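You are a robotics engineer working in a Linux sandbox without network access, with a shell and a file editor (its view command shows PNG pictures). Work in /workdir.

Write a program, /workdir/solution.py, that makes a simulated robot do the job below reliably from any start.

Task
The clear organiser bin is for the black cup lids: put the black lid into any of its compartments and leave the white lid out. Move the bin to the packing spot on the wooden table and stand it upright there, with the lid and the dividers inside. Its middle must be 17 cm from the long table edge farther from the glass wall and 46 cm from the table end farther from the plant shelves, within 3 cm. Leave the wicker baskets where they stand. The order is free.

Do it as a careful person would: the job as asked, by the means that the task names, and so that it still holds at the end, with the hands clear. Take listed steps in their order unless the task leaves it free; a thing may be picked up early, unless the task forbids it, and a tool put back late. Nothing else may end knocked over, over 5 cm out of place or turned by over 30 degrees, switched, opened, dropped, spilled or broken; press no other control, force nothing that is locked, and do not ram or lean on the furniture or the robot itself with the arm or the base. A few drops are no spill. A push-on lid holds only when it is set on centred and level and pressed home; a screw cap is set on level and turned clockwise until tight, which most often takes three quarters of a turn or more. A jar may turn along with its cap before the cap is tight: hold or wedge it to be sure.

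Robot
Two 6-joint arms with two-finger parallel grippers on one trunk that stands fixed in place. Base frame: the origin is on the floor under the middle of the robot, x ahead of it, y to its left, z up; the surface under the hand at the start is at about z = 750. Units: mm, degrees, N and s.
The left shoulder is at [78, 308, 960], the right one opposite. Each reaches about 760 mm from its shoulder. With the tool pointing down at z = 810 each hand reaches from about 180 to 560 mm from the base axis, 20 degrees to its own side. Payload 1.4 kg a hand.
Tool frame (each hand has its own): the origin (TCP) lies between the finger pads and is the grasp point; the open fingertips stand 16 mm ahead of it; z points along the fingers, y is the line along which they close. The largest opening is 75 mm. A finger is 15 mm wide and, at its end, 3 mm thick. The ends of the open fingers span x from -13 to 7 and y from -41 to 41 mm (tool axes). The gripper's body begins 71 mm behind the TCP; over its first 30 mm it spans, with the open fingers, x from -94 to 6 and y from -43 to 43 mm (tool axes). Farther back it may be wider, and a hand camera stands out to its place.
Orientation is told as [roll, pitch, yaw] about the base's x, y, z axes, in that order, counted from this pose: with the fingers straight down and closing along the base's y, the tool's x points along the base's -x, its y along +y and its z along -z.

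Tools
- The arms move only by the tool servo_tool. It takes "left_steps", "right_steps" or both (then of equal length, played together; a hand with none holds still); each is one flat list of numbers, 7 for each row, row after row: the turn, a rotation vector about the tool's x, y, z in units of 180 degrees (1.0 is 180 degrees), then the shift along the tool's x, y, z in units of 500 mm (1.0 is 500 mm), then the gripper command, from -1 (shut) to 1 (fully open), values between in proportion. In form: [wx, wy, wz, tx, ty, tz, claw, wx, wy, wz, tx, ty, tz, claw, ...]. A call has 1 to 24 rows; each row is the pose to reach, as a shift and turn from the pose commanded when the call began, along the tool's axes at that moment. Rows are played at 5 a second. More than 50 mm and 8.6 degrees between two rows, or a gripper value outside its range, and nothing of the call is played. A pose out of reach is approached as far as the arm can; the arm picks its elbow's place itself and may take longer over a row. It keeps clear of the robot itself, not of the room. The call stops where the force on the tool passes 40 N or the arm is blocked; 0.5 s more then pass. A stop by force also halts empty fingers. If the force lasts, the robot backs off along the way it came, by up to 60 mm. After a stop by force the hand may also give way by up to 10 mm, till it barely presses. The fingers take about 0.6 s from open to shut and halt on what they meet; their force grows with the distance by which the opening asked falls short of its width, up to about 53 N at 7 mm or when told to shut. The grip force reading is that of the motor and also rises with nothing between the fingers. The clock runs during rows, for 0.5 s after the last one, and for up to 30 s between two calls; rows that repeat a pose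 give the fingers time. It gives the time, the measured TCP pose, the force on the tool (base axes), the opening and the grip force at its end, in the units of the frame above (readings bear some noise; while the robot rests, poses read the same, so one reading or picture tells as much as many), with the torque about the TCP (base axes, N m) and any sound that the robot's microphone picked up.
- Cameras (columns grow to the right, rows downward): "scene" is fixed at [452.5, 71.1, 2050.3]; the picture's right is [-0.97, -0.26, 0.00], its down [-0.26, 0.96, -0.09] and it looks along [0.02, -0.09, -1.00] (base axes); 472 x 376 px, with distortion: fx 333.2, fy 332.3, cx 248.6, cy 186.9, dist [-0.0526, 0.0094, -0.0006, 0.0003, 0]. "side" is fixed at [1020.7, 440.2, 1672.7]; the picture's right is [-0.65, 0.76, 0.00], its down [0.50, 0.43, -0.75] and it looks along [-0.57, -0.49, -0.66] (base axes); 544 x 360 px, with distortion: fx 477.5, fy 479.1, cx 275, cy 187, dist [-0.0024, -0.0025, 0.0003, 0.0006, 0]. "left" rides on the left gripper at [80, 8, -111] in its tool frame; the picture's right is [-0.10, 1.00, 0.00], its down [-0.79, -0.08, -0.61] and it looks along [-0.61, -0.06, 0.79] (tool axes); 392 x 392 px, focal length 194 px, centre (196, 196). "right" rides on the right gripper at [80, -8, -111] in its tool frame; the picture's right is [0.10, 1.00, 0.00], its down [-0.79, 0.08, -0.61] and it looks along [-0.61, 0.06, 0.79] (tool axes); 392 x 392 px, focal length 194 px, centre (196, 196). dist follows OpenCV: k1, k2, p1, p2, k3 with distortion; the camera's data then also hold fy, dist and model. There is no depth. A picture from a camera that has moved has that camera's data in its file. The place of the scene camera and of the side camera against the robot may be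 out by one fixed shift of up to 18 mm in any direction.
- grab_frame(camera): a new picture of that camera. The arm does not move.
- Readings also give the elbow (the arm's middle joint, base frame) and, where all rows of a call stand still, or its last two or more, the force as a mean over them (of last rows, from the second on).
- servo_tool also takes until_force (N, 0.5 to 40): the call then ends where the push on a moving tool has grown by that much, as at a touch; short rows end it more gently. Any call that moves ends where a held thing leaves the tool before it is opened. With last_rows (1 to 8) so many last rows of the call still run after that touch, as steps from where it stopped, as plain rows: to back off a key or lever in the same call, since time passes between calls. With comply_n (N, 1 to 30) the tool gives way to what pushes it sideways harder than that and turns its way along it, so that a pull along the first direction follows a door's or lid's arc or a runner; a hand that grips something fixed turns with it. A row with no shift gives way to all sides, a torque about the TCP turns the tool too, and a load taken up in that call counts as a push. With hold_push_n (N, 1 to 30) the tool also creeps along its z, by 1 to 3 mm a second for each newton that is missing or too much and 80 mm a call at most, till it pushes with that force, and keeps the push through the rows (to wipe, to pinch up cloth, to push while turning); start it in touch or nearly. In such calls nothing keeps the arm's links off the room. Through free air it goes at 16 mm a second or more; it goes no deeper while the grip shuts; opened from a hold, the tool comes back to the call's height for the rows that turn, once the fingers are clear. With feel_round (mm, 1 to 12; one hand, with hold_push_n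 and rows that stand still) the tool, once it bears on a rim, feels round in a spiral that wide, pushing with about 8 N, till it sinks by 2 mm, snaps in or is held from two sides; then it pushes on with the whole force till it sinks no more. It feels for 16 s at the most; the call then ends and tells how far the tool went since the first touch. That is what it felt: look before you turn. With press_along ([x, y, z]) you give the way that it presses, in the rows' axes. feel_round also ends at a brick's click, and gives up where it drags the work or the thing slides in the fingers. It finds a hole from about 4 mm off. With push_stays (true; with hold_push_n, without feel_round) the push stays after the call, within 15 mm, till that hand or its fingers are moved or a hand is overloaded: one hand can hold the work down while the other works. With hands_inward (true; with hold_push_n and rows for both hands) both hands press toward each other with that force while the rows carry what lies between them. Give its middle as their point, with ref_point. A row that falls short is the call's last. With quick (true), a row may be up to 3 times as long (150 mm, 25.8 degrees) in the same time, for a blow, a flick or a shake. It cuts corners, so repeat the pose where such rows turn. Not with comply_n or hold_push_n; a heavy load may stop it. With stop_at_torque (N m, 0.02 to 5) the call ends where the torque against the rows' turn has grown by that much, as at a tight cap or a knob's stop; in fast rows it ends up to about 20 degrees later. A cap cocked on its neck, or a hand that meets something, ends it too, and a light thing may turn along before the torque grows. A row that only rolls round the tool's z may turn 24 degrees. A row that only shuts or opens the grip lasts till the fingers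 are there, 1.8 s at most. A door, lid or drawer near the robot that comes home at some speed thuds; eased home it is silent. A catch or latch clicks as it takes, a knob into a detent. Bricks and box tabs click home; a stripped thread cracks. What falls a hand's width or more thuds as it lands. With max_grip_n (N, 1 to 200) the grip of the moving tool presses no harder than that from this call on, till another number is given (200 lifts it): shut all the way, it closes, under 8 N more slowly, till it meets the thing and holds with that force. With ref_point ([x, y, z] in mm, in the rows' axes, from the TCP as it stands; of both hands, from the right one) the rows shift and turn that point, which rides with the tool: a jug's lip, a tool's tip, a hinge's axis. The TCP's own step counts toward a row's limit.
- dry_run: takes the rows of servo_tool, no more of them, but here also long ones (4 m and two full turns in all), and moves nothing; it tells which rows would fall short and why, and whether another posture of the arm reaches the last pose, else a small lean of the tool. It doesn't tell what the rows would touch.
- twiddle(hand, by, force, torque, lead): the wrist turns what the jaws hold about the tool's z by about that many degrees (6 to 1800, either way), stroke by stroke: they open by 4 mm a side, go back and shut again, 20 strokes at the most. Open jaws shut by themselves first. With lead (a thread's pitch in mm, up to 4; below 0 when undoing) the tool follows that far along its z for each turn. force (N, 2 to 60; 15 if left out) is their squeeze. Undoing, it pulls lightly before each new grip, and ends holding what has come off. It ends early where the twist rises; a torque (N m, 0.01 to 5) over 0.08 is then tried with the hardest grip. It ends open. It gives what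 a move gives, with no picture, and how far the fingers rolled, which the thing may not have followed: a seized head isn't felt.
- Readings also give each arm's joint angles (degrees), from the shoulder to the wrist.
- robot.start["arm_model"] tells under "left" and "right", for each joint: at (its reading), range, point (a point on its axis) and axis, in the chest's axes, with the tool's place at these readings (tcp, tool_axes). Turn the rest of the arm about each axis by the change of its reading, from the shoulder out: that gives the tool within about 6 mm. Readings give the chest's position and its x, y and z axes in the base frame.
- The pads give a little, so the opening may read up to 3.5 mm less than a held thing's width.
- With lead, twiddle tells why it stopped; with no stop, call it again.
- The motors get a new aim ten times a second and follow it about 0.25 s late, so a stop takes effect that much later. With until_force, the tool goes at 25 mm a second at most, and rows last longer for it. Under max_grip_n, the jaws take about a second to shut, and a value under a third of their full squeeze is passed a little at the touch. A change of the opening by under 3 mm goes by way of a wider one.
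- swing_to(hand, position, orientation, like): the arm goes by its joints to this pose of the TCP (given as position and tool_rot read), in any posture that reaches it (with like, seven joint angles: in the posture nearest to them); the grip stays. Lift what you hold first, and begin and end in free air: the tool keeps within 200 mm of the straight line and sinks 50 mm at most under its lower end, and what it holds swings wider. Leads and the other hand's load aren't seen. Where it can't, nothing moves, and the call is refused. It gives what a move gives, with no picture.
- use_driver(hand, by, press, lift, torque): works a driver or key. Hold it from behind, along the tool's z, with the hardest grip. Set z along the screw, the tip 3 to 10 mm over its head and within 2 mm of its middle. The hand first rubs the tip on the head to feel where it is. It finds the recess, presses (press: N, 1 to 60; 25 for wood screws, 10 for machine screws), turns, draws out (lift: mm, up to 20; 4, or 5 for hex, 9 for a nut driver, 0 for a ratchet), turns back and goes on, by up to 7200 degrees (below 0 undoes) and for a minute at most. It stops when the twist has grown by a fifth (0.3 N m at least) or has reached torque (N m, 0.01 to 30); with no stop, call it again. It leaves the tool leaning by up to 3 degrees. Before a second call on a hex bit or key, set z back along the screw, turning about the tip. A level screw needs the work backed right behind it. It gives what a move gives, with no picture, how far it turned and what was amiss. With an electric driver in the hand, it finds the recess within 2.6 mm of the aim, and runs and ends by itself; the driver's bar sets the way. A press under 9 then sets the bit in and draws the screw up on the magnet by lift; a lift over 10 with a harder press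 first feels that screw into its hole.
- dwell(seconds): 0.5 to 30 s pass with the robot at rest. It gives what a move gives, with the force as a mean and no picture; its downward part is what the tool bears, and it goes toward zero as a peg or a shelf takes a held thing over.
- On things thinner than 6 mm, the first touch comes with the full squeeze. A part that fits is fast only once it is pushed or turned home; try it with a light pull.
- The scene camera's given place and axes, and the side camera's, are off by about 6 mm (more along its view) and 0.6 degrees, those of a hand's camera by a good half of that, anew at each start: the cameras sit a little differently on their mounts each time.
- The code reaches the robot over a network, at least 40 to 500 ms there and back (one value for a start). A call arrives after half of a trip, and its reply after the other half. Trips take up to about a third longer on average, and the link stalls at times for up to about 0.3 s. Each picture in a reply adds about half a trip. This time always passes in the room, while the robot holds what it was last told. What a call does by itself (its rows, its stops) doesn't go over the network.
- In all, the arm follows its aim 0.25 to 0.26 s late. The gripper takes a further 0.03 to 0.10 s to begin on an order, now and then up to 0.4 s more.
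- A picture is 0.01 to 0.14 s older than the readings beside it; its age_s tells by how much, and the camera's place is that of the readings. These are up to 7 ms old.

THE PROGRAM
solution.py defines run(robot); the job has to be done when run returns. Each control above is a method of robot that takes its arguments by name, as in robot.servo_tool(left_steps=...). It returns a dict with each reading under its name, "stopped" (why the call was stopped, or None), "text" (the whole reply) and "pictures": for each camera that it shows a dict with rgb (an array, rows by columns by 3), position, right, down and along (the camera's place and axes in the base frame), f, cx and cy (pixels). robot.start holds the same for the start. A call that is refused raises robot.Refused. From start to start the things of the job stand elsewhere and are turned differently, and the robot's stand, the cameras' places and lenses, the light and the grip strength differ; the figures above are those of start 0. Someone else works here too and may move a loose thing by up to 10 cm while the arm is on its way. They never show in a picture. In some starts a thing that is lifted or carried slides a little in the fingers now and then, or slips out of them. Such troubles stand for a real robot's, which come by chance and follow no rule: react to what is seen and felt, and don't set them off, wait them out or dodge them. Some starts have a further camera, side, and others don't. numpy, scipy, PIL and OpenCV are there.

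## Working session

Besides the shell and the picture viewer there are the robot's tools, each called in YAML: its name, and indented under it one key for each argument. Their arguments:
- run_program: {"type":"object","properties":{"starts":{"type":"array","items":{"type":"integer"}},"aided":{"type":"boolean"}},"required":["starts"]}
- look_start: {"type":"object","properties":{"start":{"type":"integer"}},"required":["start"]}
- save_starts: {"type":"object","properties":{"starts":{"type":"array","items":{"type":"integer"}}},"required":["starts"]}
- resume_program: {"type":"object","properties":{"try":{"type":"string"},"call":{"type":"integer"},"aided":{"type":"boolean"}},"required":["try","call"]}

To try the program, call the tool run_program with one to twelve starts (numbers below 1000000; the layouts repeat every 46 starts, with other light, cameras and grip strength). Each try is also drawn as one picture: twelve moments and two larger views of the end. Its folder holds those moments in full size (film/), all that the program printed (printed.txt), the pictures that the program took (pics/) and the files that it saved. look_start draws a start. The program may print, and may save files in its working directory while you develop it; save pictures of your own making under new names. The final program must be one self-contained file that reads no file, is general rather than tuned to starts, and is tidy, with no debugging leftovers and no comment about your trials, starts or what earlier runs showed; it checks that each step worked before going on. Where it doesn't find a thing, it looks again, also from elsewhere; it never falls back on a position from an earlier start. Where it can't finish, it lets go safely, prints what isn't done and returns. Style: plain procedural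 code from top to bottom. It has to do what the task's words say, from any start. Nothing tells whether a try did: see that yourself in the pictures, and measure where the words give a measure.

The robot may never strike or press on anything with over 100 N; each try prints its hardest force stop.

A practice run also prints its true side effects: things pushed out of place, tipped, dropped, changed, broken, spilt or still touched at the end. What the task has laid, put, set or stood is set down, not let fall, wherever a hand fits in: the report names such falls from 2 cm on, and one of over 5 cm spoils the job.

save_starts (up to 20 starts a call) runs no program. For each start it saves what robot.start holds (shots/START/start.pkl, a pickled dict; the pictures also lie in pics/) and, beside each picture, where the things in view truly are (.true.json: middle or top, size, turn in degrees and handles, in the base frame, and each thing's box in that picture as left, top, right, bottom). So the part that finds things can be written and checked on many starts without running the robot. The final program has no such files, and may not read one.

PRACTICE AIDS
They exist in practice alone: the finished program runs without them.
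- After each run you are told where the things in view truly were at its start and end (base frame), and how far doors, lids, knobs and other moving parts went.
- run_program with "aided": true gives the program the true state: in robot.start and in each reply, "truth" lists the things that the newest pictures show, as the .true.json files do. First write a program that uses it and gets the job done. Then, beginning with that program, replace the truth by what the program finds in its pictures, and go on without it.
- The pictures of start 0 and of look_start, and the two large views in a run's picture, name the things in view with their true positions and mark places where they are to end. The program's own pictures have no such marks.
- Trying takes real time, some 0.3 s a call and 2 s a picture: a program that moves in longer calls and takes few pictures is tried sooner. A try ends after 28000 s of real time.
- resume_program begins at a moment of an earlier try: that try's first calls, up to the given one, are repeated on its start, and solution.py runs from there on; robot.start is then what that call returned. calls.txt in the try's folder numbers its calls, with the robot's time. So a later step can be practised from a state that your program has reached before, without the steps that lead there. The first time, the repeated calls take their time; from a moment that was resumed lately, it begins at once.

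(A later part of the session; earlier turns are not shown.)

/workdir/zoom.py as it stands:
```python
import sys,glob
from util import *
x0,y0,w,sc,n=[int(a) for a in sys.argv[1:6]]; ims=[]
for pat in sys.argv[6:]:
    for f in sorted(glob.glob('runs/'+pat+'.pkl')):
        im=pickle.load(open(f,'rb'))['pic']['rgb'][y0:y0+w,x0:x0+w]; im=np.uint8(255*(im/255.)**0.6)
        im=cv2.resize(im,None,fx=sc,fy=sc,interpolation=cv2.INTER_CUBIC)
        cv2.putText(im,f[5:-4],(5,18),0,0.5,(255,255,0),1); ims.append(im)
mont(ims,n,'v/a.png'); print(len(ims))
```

```bash
cd /workdir && for s in 582 695; do echo == $s; n=$(grep -n "held thing" runs/073_start$s/log.txt | head -1 | cut -d: -f1); sed -n "$((n-24)),$((n+9))p" runs/073_start$s/log.txt | grep -v shift | sed -e 's/np.float64//g' -e 's/  */ /g' | awk '/^ err/{printf " %s",$0;next}{printf "\n%s",$0}' | cut -c1-170; echo; done
```

```text
== 582

 55 fit_lid [606.1 218.1 862.8 -2.4 -1.3 4.1]
 56 100s move left 3 p [537.8, 212.3, 902.0] F [-0.2, 0.3, 2.8] open 75.0 0.1 q [ 23 28 132 -49 115 -78]   err [ 0.7 -1.6 0.8] [0. 0.2 0.1]
 57 fit_lid [602.4 220.5 863.6 -3.1 -1.6 4.1]
 58 103s move left 5 p [564.5, 219.0, 895.3] F [-4.2, -0.2, 2.2] open 75.0 0.1 q [ 21 32 127 -49 112 -79]   err [0.1 0.5 2.1] [-0.2 -0.3 -0. ]
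 59 fit_lid [602.5 223.5 863. -3. -1.9 4.1]
 60 105s move left 4 p [578.3, 222.2, 892.1] F [-3.6, 1.7, 1.7] open 75.0 0.0 q [ 20 35 124 -49 112 -79]   err [-0.2 -0. 3.4] [-0.3 -0.3 0.1]
 61 108s pinch_lid left 10 p [578.0, 222.3, 896.0] F [-0.5, -0.2, -3.9] open 28.3 0.1 q [ 20 34 123 -47 112 -79] 
 62 110s set_fingers left 4 p [581.2, 221.4, 902.0] F [1.1, -1.5, -1.9] open 17.8 29.7 q [ 20 34 123 -47 112 -80] 
 64 114s deepen_grip left 10 p [621.7, 227.8, 935.7] F [-9.5, 1.7, -1.5] open 17.4 28.6 q [ 14 42 65 41 97 -74] 
 65 115s set_fingers left 4 p [621.9, 227.4, 935.7] F [-3.8, 0.9, -0.6] open 24.4 0.1 q [ 14 42 65 41 97 -74] 
 66 117s move left 3 p [628.1, 225.8, 930.6] F [-2.3, 0.4, 0.9] open 24.4 0.1 q [ 14 44 63 41 97 -74]   err [ 1.6 -0.5 5.3] [-0.2 -0.6 -0.2]
 67 119s set_fingers left 4 p [628.8, 225.4, 930.1] F [-6.0, 1.4, -0.3] open 16.3 30.6 q [ 14 44 63 41 97 -74] 
 68 122s deepen_grip left 10 p [596.5, 220.9, 906.1] F [1.7, -0.2, 3.4] open 16.3 29.4 q [ 19 35 120 -47 110 -80] 
 69 123s move left 4 p [596.3, 221.0, 929.6] F [-0.7, 0.6, 0.0] open 16.3 28.8 q [ 19 31 119 -42 110 -80]   err [-0.2 0.1 -6.5] [ 0.2 0.5 -0. ]
 70 choose_compartment (128, -20)
 71 reach a place above the things [ 596.3 221. 1020. ] pitch 17 az 3
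 72 126s move left 4 p [594.8, 222.2, 1012.7] F [-0.7, 1.1, 0.1] open 0.1 18.5 q [ 19 20 112 -23 110 -80] stopped in row 4 (left hand): the held thing left the tool; the 
Setback: the left hand stopped: stopped in row 4 (left hand): the held thing left the tool; the commanded pose is now the measured one
 73 132s swing left 24 p [157.8, 597.4, 1008.7] F [3.1, 1.8, 0.6] open 72.1 0.1 q [-71 4 94 66 91 -3] 
 74 134s swing left 1 p [138.6, 588.1, 1017.0] F [-0.2, -3.1, -3.2] open 75.0 0.1 q [-74 2 93 70 90 0]   err [ 1.1 -1.9 -3. ] [-0.4 0.6 -0.4]
 75 swing_to left [ 0.2 -1.7 -2.6]
 TRUE black [511.0, 223.0, 759.0] yaw -70.0 tilt 180 [750.0, 769.0]
 76 fit_bin [ 436.7 -191.5 752.5 0. 0.1 -1.1]
 76 find_lid [498.5 240.4 750. 0. 0. 0.1]
 77 reach a view of the lid [418.5 240.3 991.6] pitch 60 az 0

== 695

 70 choose_compartment (128, -20)
 71 reach a place above the things [ 626.3 172.4 1020. ] pitch 20 az 2
 72 115s move left 5 p [626.3, 173.1, 1016.1] F [-2.1, 1.3, -3.9] open 15.3 26.4 q [ 23 28 96 -11 114 -80]   err [ 0. 0.7 -3.9] [ 0.2 0.4 -0. ]
 73 reach a way over the bin's rim [ 626.5 172.3 1020. ] pitch 12 az 2
 74 117s swing left 3 p [627.1, 173.9, 1028.9] F [-0.1, -0.4, 2.7] open 15.3 26.2 q [ 24 28 102 -28 115 -84]   err [0.6 1.6 8.9] [-0.6 -0.4 0.2]
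 75 reach a way over the bin's rim [ 529. 6. 1065.] pitch 12 az -10
 76 120s swing left 6 p [529.7, 4.8, 1057.2] F [0.5, -0.2, -2.1] open 14.5 30.8 q [ 46 24 100 -18 125 -81]   err [ 0.7 -1.2 -7.8] [ 0.7 0.7 -0.2]
 77 reach a way over the bin's rim [ 383.1 -102.1 1045. ] pitch 12 az -19
 78 122s swing left 6 p [383.5, -103.6, 1046.3] F [0.9, -5.9, 0.6] open 14.5 30.6 q [ 68 22 105 -19 137 -77]   err [ 0.4 -1.5 1.3] [-0. -0. -0.3]
 79 124s swing left 6 p [385.5, -103.4, 1032.0] F [-1.2, 4.8, -1.3] open 14.5 30.5 q [ 65 26 81 28 126 -59]   err [-1.9 0.1 3.7] [-0.1 -0.7 0. ]
 TRUE black [381.0, -122.0, 1025.0] yaw -107.0 tilt 43 [984.0, 1065.0]
 80 fit_bin [ 456.9 -219.3 731.3 2.3 3.5 2.4]
 81 choose_compartment (128, -20)
 82 132s move left 4 p [389.8, -96.4, 956.9] F [0.1, 0.4, 2.3] open 14.5 30.4 q [ 64 31 88 22 124 -56]   err [0.5 1.2 1.7] [-0. 0. 0.1]
 TRUE black [386.0, -115.0, 947.0] yaw -105.0 tilt 48 [906.0, 989.0]
 83 fit_bin [ 458.1 -221.8 732.7 2.3 3.7 2.6]
 84 140s move left 5 p [384.7, -96.7, 863.6] F [0.5, 0.1, 2.1] open 14.6 0.0 q [ 65 39 97 5 124 -56]   err [-0.2 0. 1.3] [-0. 0.1 -0.3]
 85 141s move left 4 p [384.0, -95.7, 851.1] F [-1.6, 2.5, 0.4] open 0.0 39.8 q [ 64 41 96 8 123 -55] stopped in row 3 (left hand): the held thing left the tool; the comm
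Setback: the left hand stopped: stopped in row 3 (left hand): the held thing left the tool; the commanded pose is now the measured one
 86 reach a place above the things [ 384. -95.7 1000. ] pitch 43 az -16
 87 143s move left 7 p [384.2, -97.1, 999.5] F [3.4, -4.4, -1.4] open 0.0 40.3 q [ 64 31 76 38 123 -55]   err [ 0.2 -1.4 -0.5] [ 0.5 0.3 -0.2]
 88 149s swing left 24 p [279.6, 570.5, 1010.6] F [3.2, 1.9, 0.1] open 60.0 0.0 q [-46 8 90 63 97 -12] 
 89 151s swing left 6 p [137.0, 591.2, 1019.3] F [0.6, 6.2, 1.7] open 75.0 0.1 q [-75 2 92 70 90 -1]   err [-1.9 1.8 -0.7] [ 0.1 -0.2 -0.3]
 90 swing_to left [-0.5 1.5 -0.6]
 TRUE black [391.0, -131.0, 763.0] yaw -53.0 tilt 180 [754.0, 773.0]
```

```bash
cd /workdir && for f in $(grep -l "held thing" runs/0[0-7]*/log.txt); do echo $f $(grep -A14 "Setback.*held thing" $f | grep -m1 "TRUE black"); done; grep -h "^def \|\"\"\"" rec.py | head -30; ls *.py | tr '\n' ' '; grep -il "rim\b" y*.py x*.py t*.py 2>/dev/null | tr '\n' ' '
```

```text
runs/021_start9/log.txt TRUE black [209.0, 620.0, 863.0] yaw -1.0 tilt 180 [853.0, 872.0]
runs/024_start4/log.txt TRUE black [217.0, 151.0, 36.0] yaw 140.0 tilt 39 [-8.0, 81.0]
runs/025_start12/log.txt
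runs/025_start14/log.txt
runs/025_start9/log.txt
runs/029_start14/log.txt TRUE black [442.0, 176.0, 759.0] yaw -76.0 tilt 0 [750.0, 769.0]
runs/036_start48/log.txt TRUE black [621.0, 220.0, 863.0] yaw -124.0 tilt 180 [853.0, 872.0]
runs/046_start400/log.txt TRUE black [315.0, 343.0, 759.0] yaw 98.0 tilt 0 [750.0, 769.0]
runs/062_start556/log.txt TRUE black [616.0, 265.0, 863.0] yaw -89.0 tilt 0 [853.0, 872.0]
runs/062_start565/log.txt TRUE black [659.0, 267.0, 863.0] yaw -90.0 tilt 0 [853.0, 872.0]
runs/073_start582/log.txt TRUE black [511.0, 223.0, 759.0] yaw -70.0 tilt 180 [750.0, 769.0]
runs/073_start695/log.txt TRUE black [391.0, -131.0, 763.0] yaw -53.0 tilt 180 [754.0, 773.0]
def steps(bot, hand, poses, openings):
    """The argument that gives servo_tool or dry_run one row for each pose."""
def top_pose(lid, heading, height):
def see_lid_on_table(bot, table, lid):
def lever_pose(lid, lean, pitch, opening, ahead, az=0, z=5):
dbg.py dev.py e1.py e2.py e3.py e4.py e5.py lib0.py main.py main_v1.py main_v10.py main_v11.py main_v2.py main_v3.py main_v4.py main_v5.py main_v6.py main_v7.py main_v8.py main_v9.py mont.py rec.py resume.py sets.py show.py showg.py solution.py summ.py t1.py t10.py t11.py t12.py t13.py t14.py t15.py t16.py t17.py t18.py t19.py t2.py t20.py t21.py t22.py t23.py t24.py t3.py t30.py t31.py t32.py t33.py t34.py t35.py t36.py t37.py t38.py t39.py t4.py t40.py t41.py t42.py t43.py t44.py t5.py t50.py t51.py t52.py t53.py t54.py t55.py t56.py t57.py t6.py t60.py t61.py t62.py t63.py t64.py t65.py t66.py t67.py t7.py t70.py t71.py t72.py t73.py t74.py t75.py t76.py t77.py t78.py t79.py t8.py t80.py t81.py t82.py t83.py t84.py t85.py t86.py t87.py t9.py t90.py t91.py t92.py t93.py t94.py t95.py t96.py tail.py tb.py util.py vis0.py vis1.py x1.py x2.py x3.py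 x4.py x5.py x6.py x7.py x8.py x9.py xc.py y1.py y2.py y3.py y4.py y5.py z1.py z2.py z2c.py z3.py zoom.py x3.py t18.py t62.py t91.py t92.py t93.py 
```

```bash
cd /workdir && ls runs/073_start582/*.pkl | sed -n 22,26p; python zoom.py 130 70 130 4 2 '073_start582/g079_left' 2>&1 | tail -1
```

```text
runs/073_start582/g085_left.pkl
runs/073_start582/g088_scene.pkl
runs/073_start582/g091_left.pkl
runs/073_start582/g094_scene.pkl
runs/073_start582/g097_left.pkl
1
```

View /workdir/v/a.png

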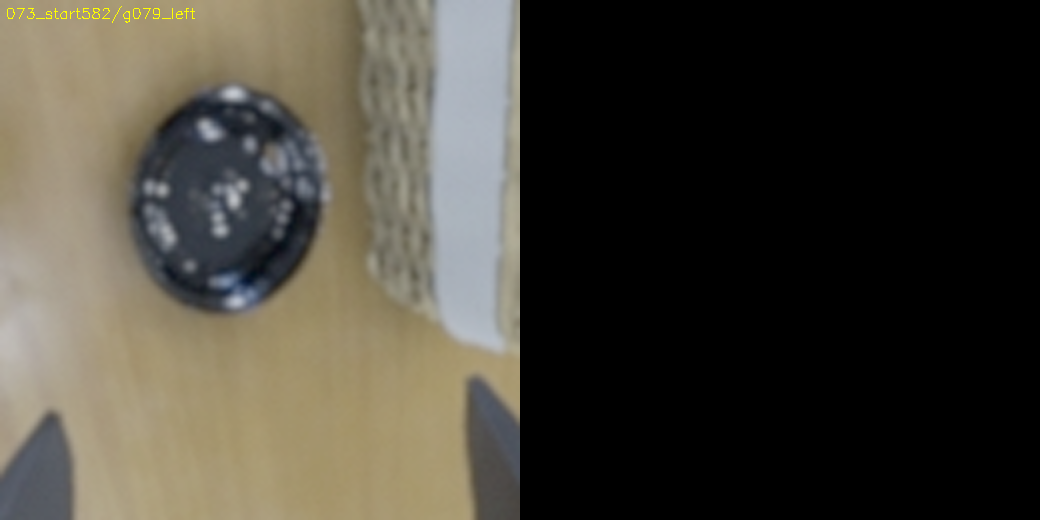

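```bash
cd /workdir && ls -lt --time-style=+%d_%H:%M e?.py x?.py y?.py | awk '{printf "%s %s; ",$7,$6}'; echo; grep -v "^$" e2.py | head -30 | cut -c1-170; echo ...; grep -v "^$" y1.py | head -24 | cut -c1-170
```

```text
y5.py 22_02:12; y3.py 22_02:10; y4.py 22_01:55; y2.py 22_01:23; y1.py 22_01:06; x9.py 21_23:42; x8.py 21_22:09; x7.py 21_21:47; x6.py 21_20:14; x5.py 21_19:47; x4.py 21_19:39; x3.py 21_19:29; xc.py 21_19:29; x2.py 21_19:08; x1.py 21_19:01; e1.py 21_18:09; e5.py 21_16:37; e4.py 21_16:30; e3.py 21_16:23; e2.py 21_16:18; 
def black(r):
    return [t for t in truth('cup lid', r) if abs(t['centre'][1] - 331) > 3 or t['centre'][2] > 765][0]
def look(x0):
    r = grab('left'); o = fit_lid(r['pictures']['left'], x0)
    try: t = black(r); print('   lid', np.round(o[0], 1), o[1:3], 'true', t['centre'], t['tilt'])
    except IndexError: print('   lid', np.round(o[0], 1), o[1:3])
    return o[0]
def exact(h, p, R, **kw):
    move(h, p, R, say=False, **kw); move(h, p, R, **kw)
def run(robot):
    init(robot)
    move('left', [384, 457, 960], tool(0, 80))
    L = np.array([524, 266, 850, 0, 0.])
    for pitch, hh, off, push, F in [(60, 9.5, 24, 6, 10), (60, 2, 34, 8, 10), (80, 9.5, 24, 6, 10), (40, 6, 30, 8, 10)]:
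        print('TRIAL', pitch, hh, off, push, F)
        R = tool(0, pitch)
        low = R @ [6, 0, 16]; far = R @ [-4, 0, 16]
        def at(L, off, hh): return np.array([L[0] - off - far[0], L[1], L[2] + hh - low[2]])
        move('left', at(L, off + 10, hh + 45), R, grip=1)
        t = black(grab('side'))['centre']
        L = look([t[0] + 4, t[1] - 4, t[2] - 12, 0, 0])
        exact('left', at(L, off + 8, hh + 15), R)
        L = look(L)
        exact('left', at(L, off + 4, hh), R, speed=8)
        exact('left', at(L, off - push, hh), R, speed=4)
        look(L)
        p, Rc = pose('left')
        move('left', p, Rc, grip=-1, hold=5, max_grip_n=F)
        look(L)
        move('left', p + [0, 0, 30], Rc, speed=10)
...
def run(robot):
    bot = resumed(robot, 400); bot.opening['left'] = FULL_OPENING
    table = np.array(TABLE); bot.table_yaw = table[5]
    for h in SIDES:
        azimuth = bot.table_yaw + 75 * SIDES[h]
        resync(bot, h, (np.r_[shoulder(bot, h)[:2], 1020] + yawed(azimuth) @ [300, 0, 0], tool_axes(azimuth, 75)))
    middle = np.r_[to_base(table, [300, 420, 0]), table[3:]]
    box = find_bin(look(bot, 'scene'), middle, 380, 32)
    slide_bin(bot, box, np.r_[to_base(table, WORK_SPOT), table[3:]])
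    park(bot, 'right')
    picture = look(bot, 'scene')
    box = find_bin(picture, middle, 380, 32)
    lid0 = find_lid(picture, table, [TABLE_Z], 0.72)
    lid = see_lid_on_table(bot, table, lid0)
    goal = to_base(box, [0, 255, 0]) + lid[:3] - lid0[:3]
    heading = table[5] - 45
    swing(bot, 'left', top_pose(lid, heading, 70), 0)
    lid = follow_lid(bot, lid, (12, 12, 12, 2.5))
    for _ in range(8):
        way = np.r_[goal[:2] - lid[:2], 0, 0, 0, 0]
        if np.linalg.norm(way) < 12: break
        move(bot, 'left', top_pose(lid, heading, 14), 15)
        lid = follow_lid(bot, lid, (7, 7, 5, 1))
        move(bot, 'left', top_pose(lid, heading, -5), 8)
```

```bash
cd /workdir; wc -l main.py; sed -n 1,400p main.py
```

```text
1100 main.py
"""Stands the organiser bin on the packing spot and puts the black cup lid into it.

The right hand pinches the bin's low front wall and slides the bin over the table. The lid is wider than
the gripper opens, so the left hand pinches it where it overhangs what it lies on.

Lengths are in mm, angles in degrees. A tool pose is a pair (position, axes). The place of a thing is
[x, y, z, tilt about x, tilt about y, yaw]. The table's x runs away from the robot, towards the glass
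wall, and its y to the left, towards the plant shelves.
"""
from contextlib import suppress
from itertools import product
from types import SimpleNamespace

import cv2
import numpy as np
from scipy.spatial.transform import Rotation

TABLE_Z = 750.0
SPOT = (170.0, 460.0, 0.0)          # from the table's near right corner
EDGE_RIM, END_RIM = 5.0, 10.0       # the table reaches this far beyond the border seen from above

# The bin's bright edges from the middle of its foot, left half; the low wall is at -x.
BIN_EDGES = [
    [(123.5, 0, 176), (123.5, 167, 176), (115, 188, 176), (94, 196.5, 176), (-48, 196.5, 176), (-69, 196, 169),
     (-93, 194, 146), (-112.5, 189, 116), (-123.5, 172, 74), (-123.5, 0, 74)],
    [(-5, 0, 131), (-5, 185, 131)],
    [(111, 60, 131), (-41, 60, 131), (-72, 60, 129), (-100, 60, 113), (-118, 60, 85)]]
BIN_LEDGE = [(121.5, 0, 154), (121.5, 166, 154), (113, 186, 154), (93, 194, 154), (-70, 194, 154)]
# Their straight, level stretches: middle, axis along which they run, length.
BIN_BARS = [((123.5, 0, 176), 1, 320), ((-123.5, 0, 74), 1, 340), ((-5, 0, 131), 1, 360),
            ((25, 196.5, 176), 0, 140), ((25, -196.5, 176), 0, 140), ((30, 60, 131), 0, 160), ((30, -60, 131), 0, 160)]
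BIN_FLOOR = 4.0

LID_RADIUS = 46.7
LID_HEIGHT = 18.5
LID_PROFILE = [(LID_RADIUS, 0), (45, 8), (38.5, LID_HEIGHT)]
COVER_THICKNESS = 8.0
COVER_HEIGHT = 103.0                # of the lidded basket
OVERHANG_DEPTH = 17.0               # how far the lid's middle is to lie behind the cover's edge for the pinch
FIRST_DEPTH, GRIP_DEPTH = 9.0, 28.0  # how far the lid reaches behind the TCP when pinched and when carried
CARRY_PITCH = 36.0                  # up to this the lid rests on the lower finger even if the grip gives
RELEASE_PITCH = 52.0                # of the hand when it stands the lid in the bin
LAST_PITCH, LAST_LEAN = 60.0, 35.0  # of the hand and of the lid when that leaves the finger
LOOSE_OPENING = 30.0

PLATE_FRONT = 165.0                 # of the plate that carries the arms
FULL_OPENING = 75.0
FINGERTIP = 16.0
# Outlines of the open fingertips as the left hand's camera sees them, in the tool's axes.
FINGER_OUTLINES = [
    [(6, -48.2, -13.1), (6, -44.5, 4.4), (6, -42, 16.3), (6, -38.2, 16.3), (-1, -37.5, 13.6), (-3.2, -37.5, 12.7),
     (-10.3, -37.5, 5.7)],
    [(-15.1, 37.5, 2.6), (-7.3, 37.5, 12.2), (-2.1, 37.5, 16.5), (6, 38.2, 16.3), (6, 41.3, 16.3), (6, 43.7, 2.4),
     (6, 45.9, -8.5), (6, 52.7, -25.1)]]
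WRIST = np.array([-44.0, 0, -166])  # where the last two joints' axes meet, in the tool's axes
STRAIGHT_ELBOW, BENT_ELBOW = 20.0, 45.0
JOINTS = [0, 1, 3, 4, 5, 6]         # the entries of a joint reading that move
JOINT_LAG = np.array([0.2, 0.38, 0.37, 0.3, 0.25, 0.22])
TOOL_DOWN = np.diag([-1.0, 1.0, -1.0])
SIDES = {'left': 1, 'right': -1}
VIEW_AXES = ('right', 'down', 'along')


class Setback(Exception):
    """A step did not work; the job goes on from a fresh look."""


# ---------------------------------------------------------------- geometry

def turn(vector):
    return cv2.Rodrigues(np.radians(np.array(vector, float)))[0]


def turn_vector(axes):
    return np.degrees(Rotation.from_matrix(axes).as_rotvec())


def yawed(angle):
    return turn([0, 0, angle])


def tool_axes(azimuth, pitch, roll=0):
    """Axes of a tool that points `pitch` below level. With a roll of 90 one finger is above the other."""
    return yawed(azimuth) @ turn([0, pitch - 90, 0]) @ TOOL_DOWN @ yawed(roll)


def axes_of(place):
    return turn([place[3], place[4], 0]) @ yawed(place[5])


def to_base(place, points):
    return place[:3] + np.asarray(points, float) @ axes_of(place).T


def to_local(place, points):
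    return (np.asarray(points, float) - place[:3]) @ axes_of(place)


def pose_at(place, point, azimuth, pitch, roll=0):
    return to_base(place, point), axes_of(place) @ tool_axes(azimuth, pitch, roll)


def raised(pose, height):
    return pose[0] + [0, 0, height], pose[1]


def backed(pose, distance):
    return pose[0] - distance * pose[1][:, 2], pose[1]


def points_along(lines, step):
    """Evenly spaced points on polylines, and the directions there."""
    points, directions = [], []
    for line in lines:
        for a, b in zip(np.array(line, float), np.array(line[1:], float)):
            length = np.linalg.norm(b - a)
            count = max(1, round(length / step))
            points += [a + (b - a) * (k + 0.5) / count for k in range(count)]
            directions += [(b - a) / length] * count
    return np.array(points), np.array(directions)


# ---------------------------------------------------------------- arms

def connect(robot):
    bot = SimpleNamespace(robot=robot, reading=robot.start, aim={}, opening={}, mount={}, table_yaw=0.0,
                          camera_shift={name: np.zeros(3) for name in ('left', 'right', 'scene')}, finger_match=0.0,
                          lid_source=None, upside_down=False, holds_bin=False,
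                          undone='the table was not found, so nothing was moved')
    for hand in SIDES:
        position, axes = bot.aim[hand] = tool_pose(bot, hand)
        bot.opening[hand] = FULL_OPENING
        picture = robot.start['pictures'][hand]
        bot.mount[hand] = dict(picture, position=(picture['position'] - position) @ axes,
                               **{name: picture[name] @ axes for name in VIEW_AXES})
    return bot


def tool_pose(bot, hand):
    axes = Rotation.from_euler('xyz', bot.reading[hand + '_tool_rot'], degrees=True).as_matrix() @ TOOL_DOWN
    return np.array(bot.reading[hand + '_position'], float), axes


def arm_chain(bot, hand, angles):
    """The tool's pose at these joint angles, and a point on each joint's axis with its direction."""
    model = bot.robot.start['arm_model'][hand]
    axes, origin = np.eye(3), np.array(bot.robot.start['chest position'], float)
    points, directions = [], []
    for angle, joint in zip(angles, JOINTS):
        point, direction = np.array(model['point'][joint]), np.array(model['axis'][joint])
        points.append(axes @ point + origin)
        directions.append(axes @ direction)
        step = turn(direction * (angle - model['at'][joint]))
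        origin, axes = origin + axes @ (point - step @ point), axes @ step
    pose = axes @ model['tcp'] + origin, axes @ np.array(model['tool_axes']).T
    return pose, np.array(points), np.array(directions)


def shoulder(bot, hand):
    return arm_chain(bot, hand, np.zeros(6))[1][0]


def solve_arm(bot, hand, pose):
    """Joint angles for a pose and their least distance from a limit, which is -1 for a pose out of reach."""
    low, high = np.array(bot.robot.start['arm_model'][hand]['range'])[JOINTS].T
    low[2] = STRAIGHT_ELBOW
    wrist = pose[0] + pose[1] @ WRIST - shoulder(bot, hand)
    angles = np.array([-SIDES[hand] * np.degrees(np.arctan2(wrist[1], wrist[0])), 25, 90, 20, 90, 0])
    for _ in range(50):
        (position, axes), points, directions = arm_chain(bot, hand, angles)
        error = np.r_[pose[0] - position, 200 * np.radians(turn_vector(pose[1] @ axes.T))]
        if np.linalg.norm(error) < 0.05:
            return angles, min((angles - low).min(), (high - angles).min())
        jacobian = np.vstack([np.cross(directions, position - points).T, 200 * directions.T])
        step = np.degrees(np.linalg.solve(jacobian.T @ jacobian + 20 * np.eye(6), jacobian.T @ error))
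        angles = np.clip(angles + step * min(1, 20 / np.abs(step).max()), low, high)
    return angles, -1


def joint_path(bot, hand, pose, count):
    """The tool's poses on the way to `pose` when all joints turn evenly."""
    start, goal = solve_arm(bot, hand, bot.aim[hand])[0], solve_arm(bot, hand, pose)[0]
    return [arm_chain(bot, hand, angles)[0] for angles in np.linspace(start, goal, count)]


def steps(bot, hand, poses, openings):
    """The argument that gives servo_tool or dry_run one row for each pose."""
    position, axes = bot.aim[hand]
    rows = [[*turn_vector(axes.T @ pose[1]) / 180, *(pose[0] - position) @ axes / 500, 2 * opening / FULL_OPENING - 1]
            for pose, opening in zip(poses, openings)]
    return {hand + '_steps': np.ravel(rows).tolist()}


def reachable(bot, hand, poses, margin=4):
    """Whether the arm can go through these poses, with room at its joints' limits and clear of the robot itself."""
    if any(solve_arm(bot, hand, pose)[1] < margin for pose in poses):
        return False
    path = joint_path(bot, hand, poses[0], 8)[1:] + poses[1:]
    return 'fall short' not in bot.robot.dry_run(**steps(bot, hand, path, [bot.opening[hand]] * len(path)))['text']


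def first_reachable(bot, hand, poses, purpose, margin=4):
    """The first pose that the hand can reach. Those that stretch the arm come last."""
    for pose in sorted(poses, key=lambda pose: solve_arm(bot, hand, pose)[0][2] < BENT_ELBOW):
        if reachable(bot, hand, [pose], margin):
            return pose
    raise Setback(f'the {hand} hand cannot reach {purpose}')


def straight(start, end, stride, least=1):
    rotation = turn_vector(start[1].T @ end[1])
    count = int(np.ceil(max(1, least, np.linalg.norm(end[0] - start[0]) / stride, np.linalg.norm(rotation) / 7.5)))
    return [(start[0] + (end[0] - start[0]) * k / count, start[1] @ turn(rotation * k / count))
            for k in range(1, count + 1)]


def play(bot, hand, poses, opening=None, **options):
    """Sends rows that lead to the first pose and on through the others, while the fingers go evenly to `opening`."""
    poses = straight(bot.aim[hand], poses[0], 42)[:-1] + poses
    last = bot.opening[hand] if opening is None else opening
    openings = np.linspace(bot.opening[hand], last, len(poses) + 1)[1:]
    for first in range(0, len(poses), 24):
        part = slice(first, first + 24)
        bot.reading = bot.robot.servo_tool(**steps(bot, hand, poses[part], openings[part]), **options)
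        bot.aim[hand], bot.opening[hand] = poses[part][-1], openings[part][-1]
        if bot.reading['stopped'] or 'out of reach' in bot.reading['text']:
            bot.aim[hand] = tool_pose(bot, hand)
            raise Setback(f'the {hand} hand stopped: {bot.reading["stopped"] or "out of reach"}')


def led(bot, hand, pose):
    """The pose to command so that the joints, which stop short by their friction, come to rest at `pose`."""
    now, goal = solve_arm(bot, hand, tool_pose(bot, hand))[0], solve_arm(bot, hand, pose)[0]
    plain = arm_chain(bot, hand, goal)[0]
    ahead = arm_chain(bot, hand, goal + JOINT_LAG * np.clip((goal - now) / 0.2, -1, 1))[0]
    return pose[0] + ahead[0] - plain[0], ahead[1] @ plain[1].T @ pose[1]


def bend_needed(bot, hand, pose):
    """How far the shoulder or the elbow has to turn for this pose. A stretched arm sways if that goes fast."""
    angles, margin = solve_arm(bot, hand, pose)
    if margin < 0:
        raise Setback(f'a pose is out of reach of the {hand} hand')
    return np.abs(angles - solve_arm(bot, hand, bot.aim[hand])[0])[:3].max()


def move(bot, hand, pose, stride=35, opening=None):
    """Moves the tool along a straight line, by `stride` in each row at most."""
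    least = 4 * bend_needed(bot, hand, pose) / stride
    play(bot, hand, straight(bot.aim[hand], led(bot, hand, pose), stride, least), opening)


def swing(bot, hand, pose, opening=None):
    """Moves through free air by turning all joints evenly."""
    poses = joint_path(bot, hand, pose, 2 + int(bend_needed(bot, hand, pose) / 6))
    while any(len(straight(a, b, 42)) > 1 for a, b in zip(poses, poses[1:])):
        poses = joint_path(bot, hand, pose, len(poses) + 1)
    play(bot, hand, poses, opening)


def set_fingers(bot, hand, opening, **options):
    """Opens or shuts the fingers in place and gives the opening that they come to."""
    bot.opening[hand] = opening
    play(bot, hand, [bot.aim[hand]] * 4, **options)
    return bot.reading[hand + '_opening']


def rise(bot, hand, height=1000.0):
    """Lifts the hand straight up, leaning the tool outwards where the wrist needs it."""
    position, axes = tool_pose(bot, hand)
    if position[2] < height - 20:
        outwards = position - shoulder(bot, hand)
        hinge = np.array([outwards[1], -outwards[0], 0]) / np.hypot(*outwards[:2])
        poses = [(np.r_[position[:2], height], turn(hinge * lean) @ axes) for lean in (0, 10, 20, 30, -10, -20, -30)]
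        move(bot, hand, first_reachable(bot, hand, poses, 'a place above the things', 0.5), 25)


def park(bot, hand):
    """Brings the hand up and to its own side, out of the scene camera's way.

    Rows are relative, so the move ends with an absolute one, which cancels what they have drifted.
    """
    azimuth = bot.table_yaw + 75 * SIDES[hand]
    pose = np.r_[shoulder(bot, hand)[:2], 1020] + yawed(azimuth) @ [300, 0, 0], tool_axes(azimuth, 75)
    if np.linalg.norm(pose[0] - bot.aim[hand][0]) > 1:
        rise(bot, hand)
        swing(bot, hand, pose, FULL_OPENING)
        orientation = Rotation.from_matrix(pose[1] @ TOOL_DOWN).as_euler('xyz', degrees=True)
        bot.reading = bot.robot.swing_to(hand=hand, position=pose[0].tolist(), orientation=orientation.tolist(),
                                         like=list(bot.reading[hand + '_joint angles']))
        bot.aim[hand] = pose


# ---------------------------------------------------------------- pictures

def project(picture, points):
    offset = np.asarray(points, float) - picture['position']
    depth = offset @ picture['along']
    depth = np.where(depth > 1, depth, np.nan)
    x, y = offset @ picture['right'] / depth, offset @ picture['down'] / depth
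    if 'dist' in picture:
        k1, k2, p1, p2, k3 = picture['dist']
        r2 = x * x + y * y
        radial = 1 + r2 * (k1 + r2 * (k2 + r2 * k3))
        x, y = (x * radial + 2 * p1 * x * y + p2 * (r2 + 2 * x * x),
                y * radial + 2 * p2 * x * y + p1 * (r2 + 2 * y * y))
    return np.stack([picture['cx'] + picture['f'] * x, picture['cy'] + picture.get('fy', picture['f']) * y], -1)


def on_level(picture, pixels, z):
    """Where the rays of these pixels meet the height z."""
    fx, fy = picture['f'], picture.get('fy', picture['f'])
    matrix = np.array([[fx, 0, picture['cx']], [0, fy, picture['cy']], [0, 0, 1]])
    flat = cv2.undistortPoints(np.float64(pixels).reshape(-1, 1, 2), matrix, np.float64(picture.get('dist', [0] * 5)))
    rays = flat[:, :, 0] * picture['right'] + flat[:, :, 1] * picture['down'] + picture['along']
    return picture['position'] + rays * (z - picture['position'][2]) / np.minimum(rays[:, 2:], -1e-3)


def hand_mask(mount, opening):
    """The pixels of a hand's camera that the gripper itself covers."""
    finger = np.array([(7, 0, 17), (7, 5, 17), (-4, 0, 17), (-16, 0, 3), (-50, 0, -55), (7, 0, -72), (7, 29, -62),
                       (7, 29, -72)]) + [0, opening / 2, 0]
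    body = [(x, y, z) for x in (7, -94) for y in (-52, 52) for z in (-66, -130)]
    mask = np.zeros(mount['rgb'].shape[:2], np.uint8)
    for part in (finger, finger * [1, -1, 1], body):
        cv2.fillConvexPoly(mask, cv2.convexHull(np.int32(project(mount, part))), 1)
    return cv2.dilate(mask, np.ones((7, 7))) > 0


def steady_picture(bot, hand):
    """A picture of a hand's camera, taken again while the arm still sways."""
    for _ in range(5):
        position, axes = tool_pose(bot, hand)
        picture = bot.robot.grab_frame(camera=hand)['pictures'][hand]
        if np.linalg.norm(picture['position'] - position - axes @ bot.mount[hand]['position']) < 2.2:
            break
        bot.reading = bot.robot.dwell(seconds=0.7)
    return picture


def look(bot, camera):
    """A new picture, with the camera's place corrected and with `hidden` marking what the gripper covers."""
    if camera == 'scene':
        picture = bot.robot.grab_frame(camera=camera)['pictures'][camera]
        return dict(picture, position=picture['position'] + bot.camera_shift[camera],
                    hidden=np.zeros(picture['rgb'].shape[:2], bool))
    picture = steady_picture(bot, camera)
    if camera == 'left' and bot.opening[camera] == FULL_OPENING:
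        calibrate_on_fingers(bot, picture)
    mount = dict(bot.mount[camera], position=bot.mount[camera]['position'] + bot.camera_shift[camera])
    return dict(picture, position=picture['position'] + tool_pose(bot, camera)[1] @ bot.camera_shift[camera],
                hidden=hand_mask(mount, bot.reading[camera + '_opening']))


def look_towards(bot, hand, point):
    """A wide view of the table from a hand held high, in the direction of `point`."""
    heading = point - shoulder(bot, hand)
    azimuth = np.degrees(np.arctan2(heading[1], heading[0]))
    position = np.r_[shoulder(bot, hand)[:2], 1100] + yawed(azimuth) @ [250, 0, 0]
    poses = [(position, tool_axes(azimuth, pitch)) for pitch in (68, 62, 56)]
    swing(bot, hand, first_reachable(bot, hand, poses, 'a view of the table'), 0)
    return look(bot, hand)


def shade(picture, channel):
    """The logarithm of one colour, so that contrasts do not depend on the light; NaN where hidden."""
    image = np.log(cv2.GaussianBlur(picture['rgb'][..., channel].astype(np.float32), (0, 0), 0.7) + 25)
    return np.where(picture.get('hidden', False), np.float32(np.nan), image)


def sample(image, pixels):
    table = np.nan_to_num(pixels, nan=-99).astype(np.float32).reshape(-1, pixels.shape[-2], 2)
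    values = cv2.remap(image, table, None, cv2.INTER_LINEAR, borderMode=cv2.BORDER_CONSTANT, borderValue=np.nan)
    return values.reshape(pixels.shape[:-1])


def across(directions):
    return directions[..., ::-1] * [1, -1] / np.linalg.norm(directions, axis=-1, keepdims=True)


def fit_outline(outline, response, guess, spread, reaches, least, shifts=(0,)):
    """Moves a model onto the edges of a picture.

    outline(values) gives the model's pixels and their normals, response(pixels, normals) tells how much the
    picture looks like the edge there, and `spread` how far each value may be from its guess. One fit begins at
    each of the `shifts` from the guess. Gives the best one's values, and for each of its points whether it lies
    on an edge and whether it is in view.
    """
    guess, stiffness, fits = np.array(guess, float), 1 / np.square(spread), []
    for shift in shifts:
        values = guess + shift
        for reach in reaches:
            pixels, normals = outline(values)
            offsets = np.linspace(-reach, reach, 33)
            strength = response(pixels[:, None] + offsets[:, None] * normals[:, None], normals[:, None])
            in_view = np.isfinite(strength[:, len(offsets) // 2])
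            strength = np.nan_to_num(strength) * (1 - 0.3 * (offsets / reach) ** 2)
            found, gaps = in_view & (strength.max(1) > least), offsets[strength.argmax(1)]
            jacobian = np.nan_to_num([np.sum((outline(values + step)[0] - pixels) * normals, 1) / 0.01
                                      for step in 0.01 * np.eye(len(values))]).T
```

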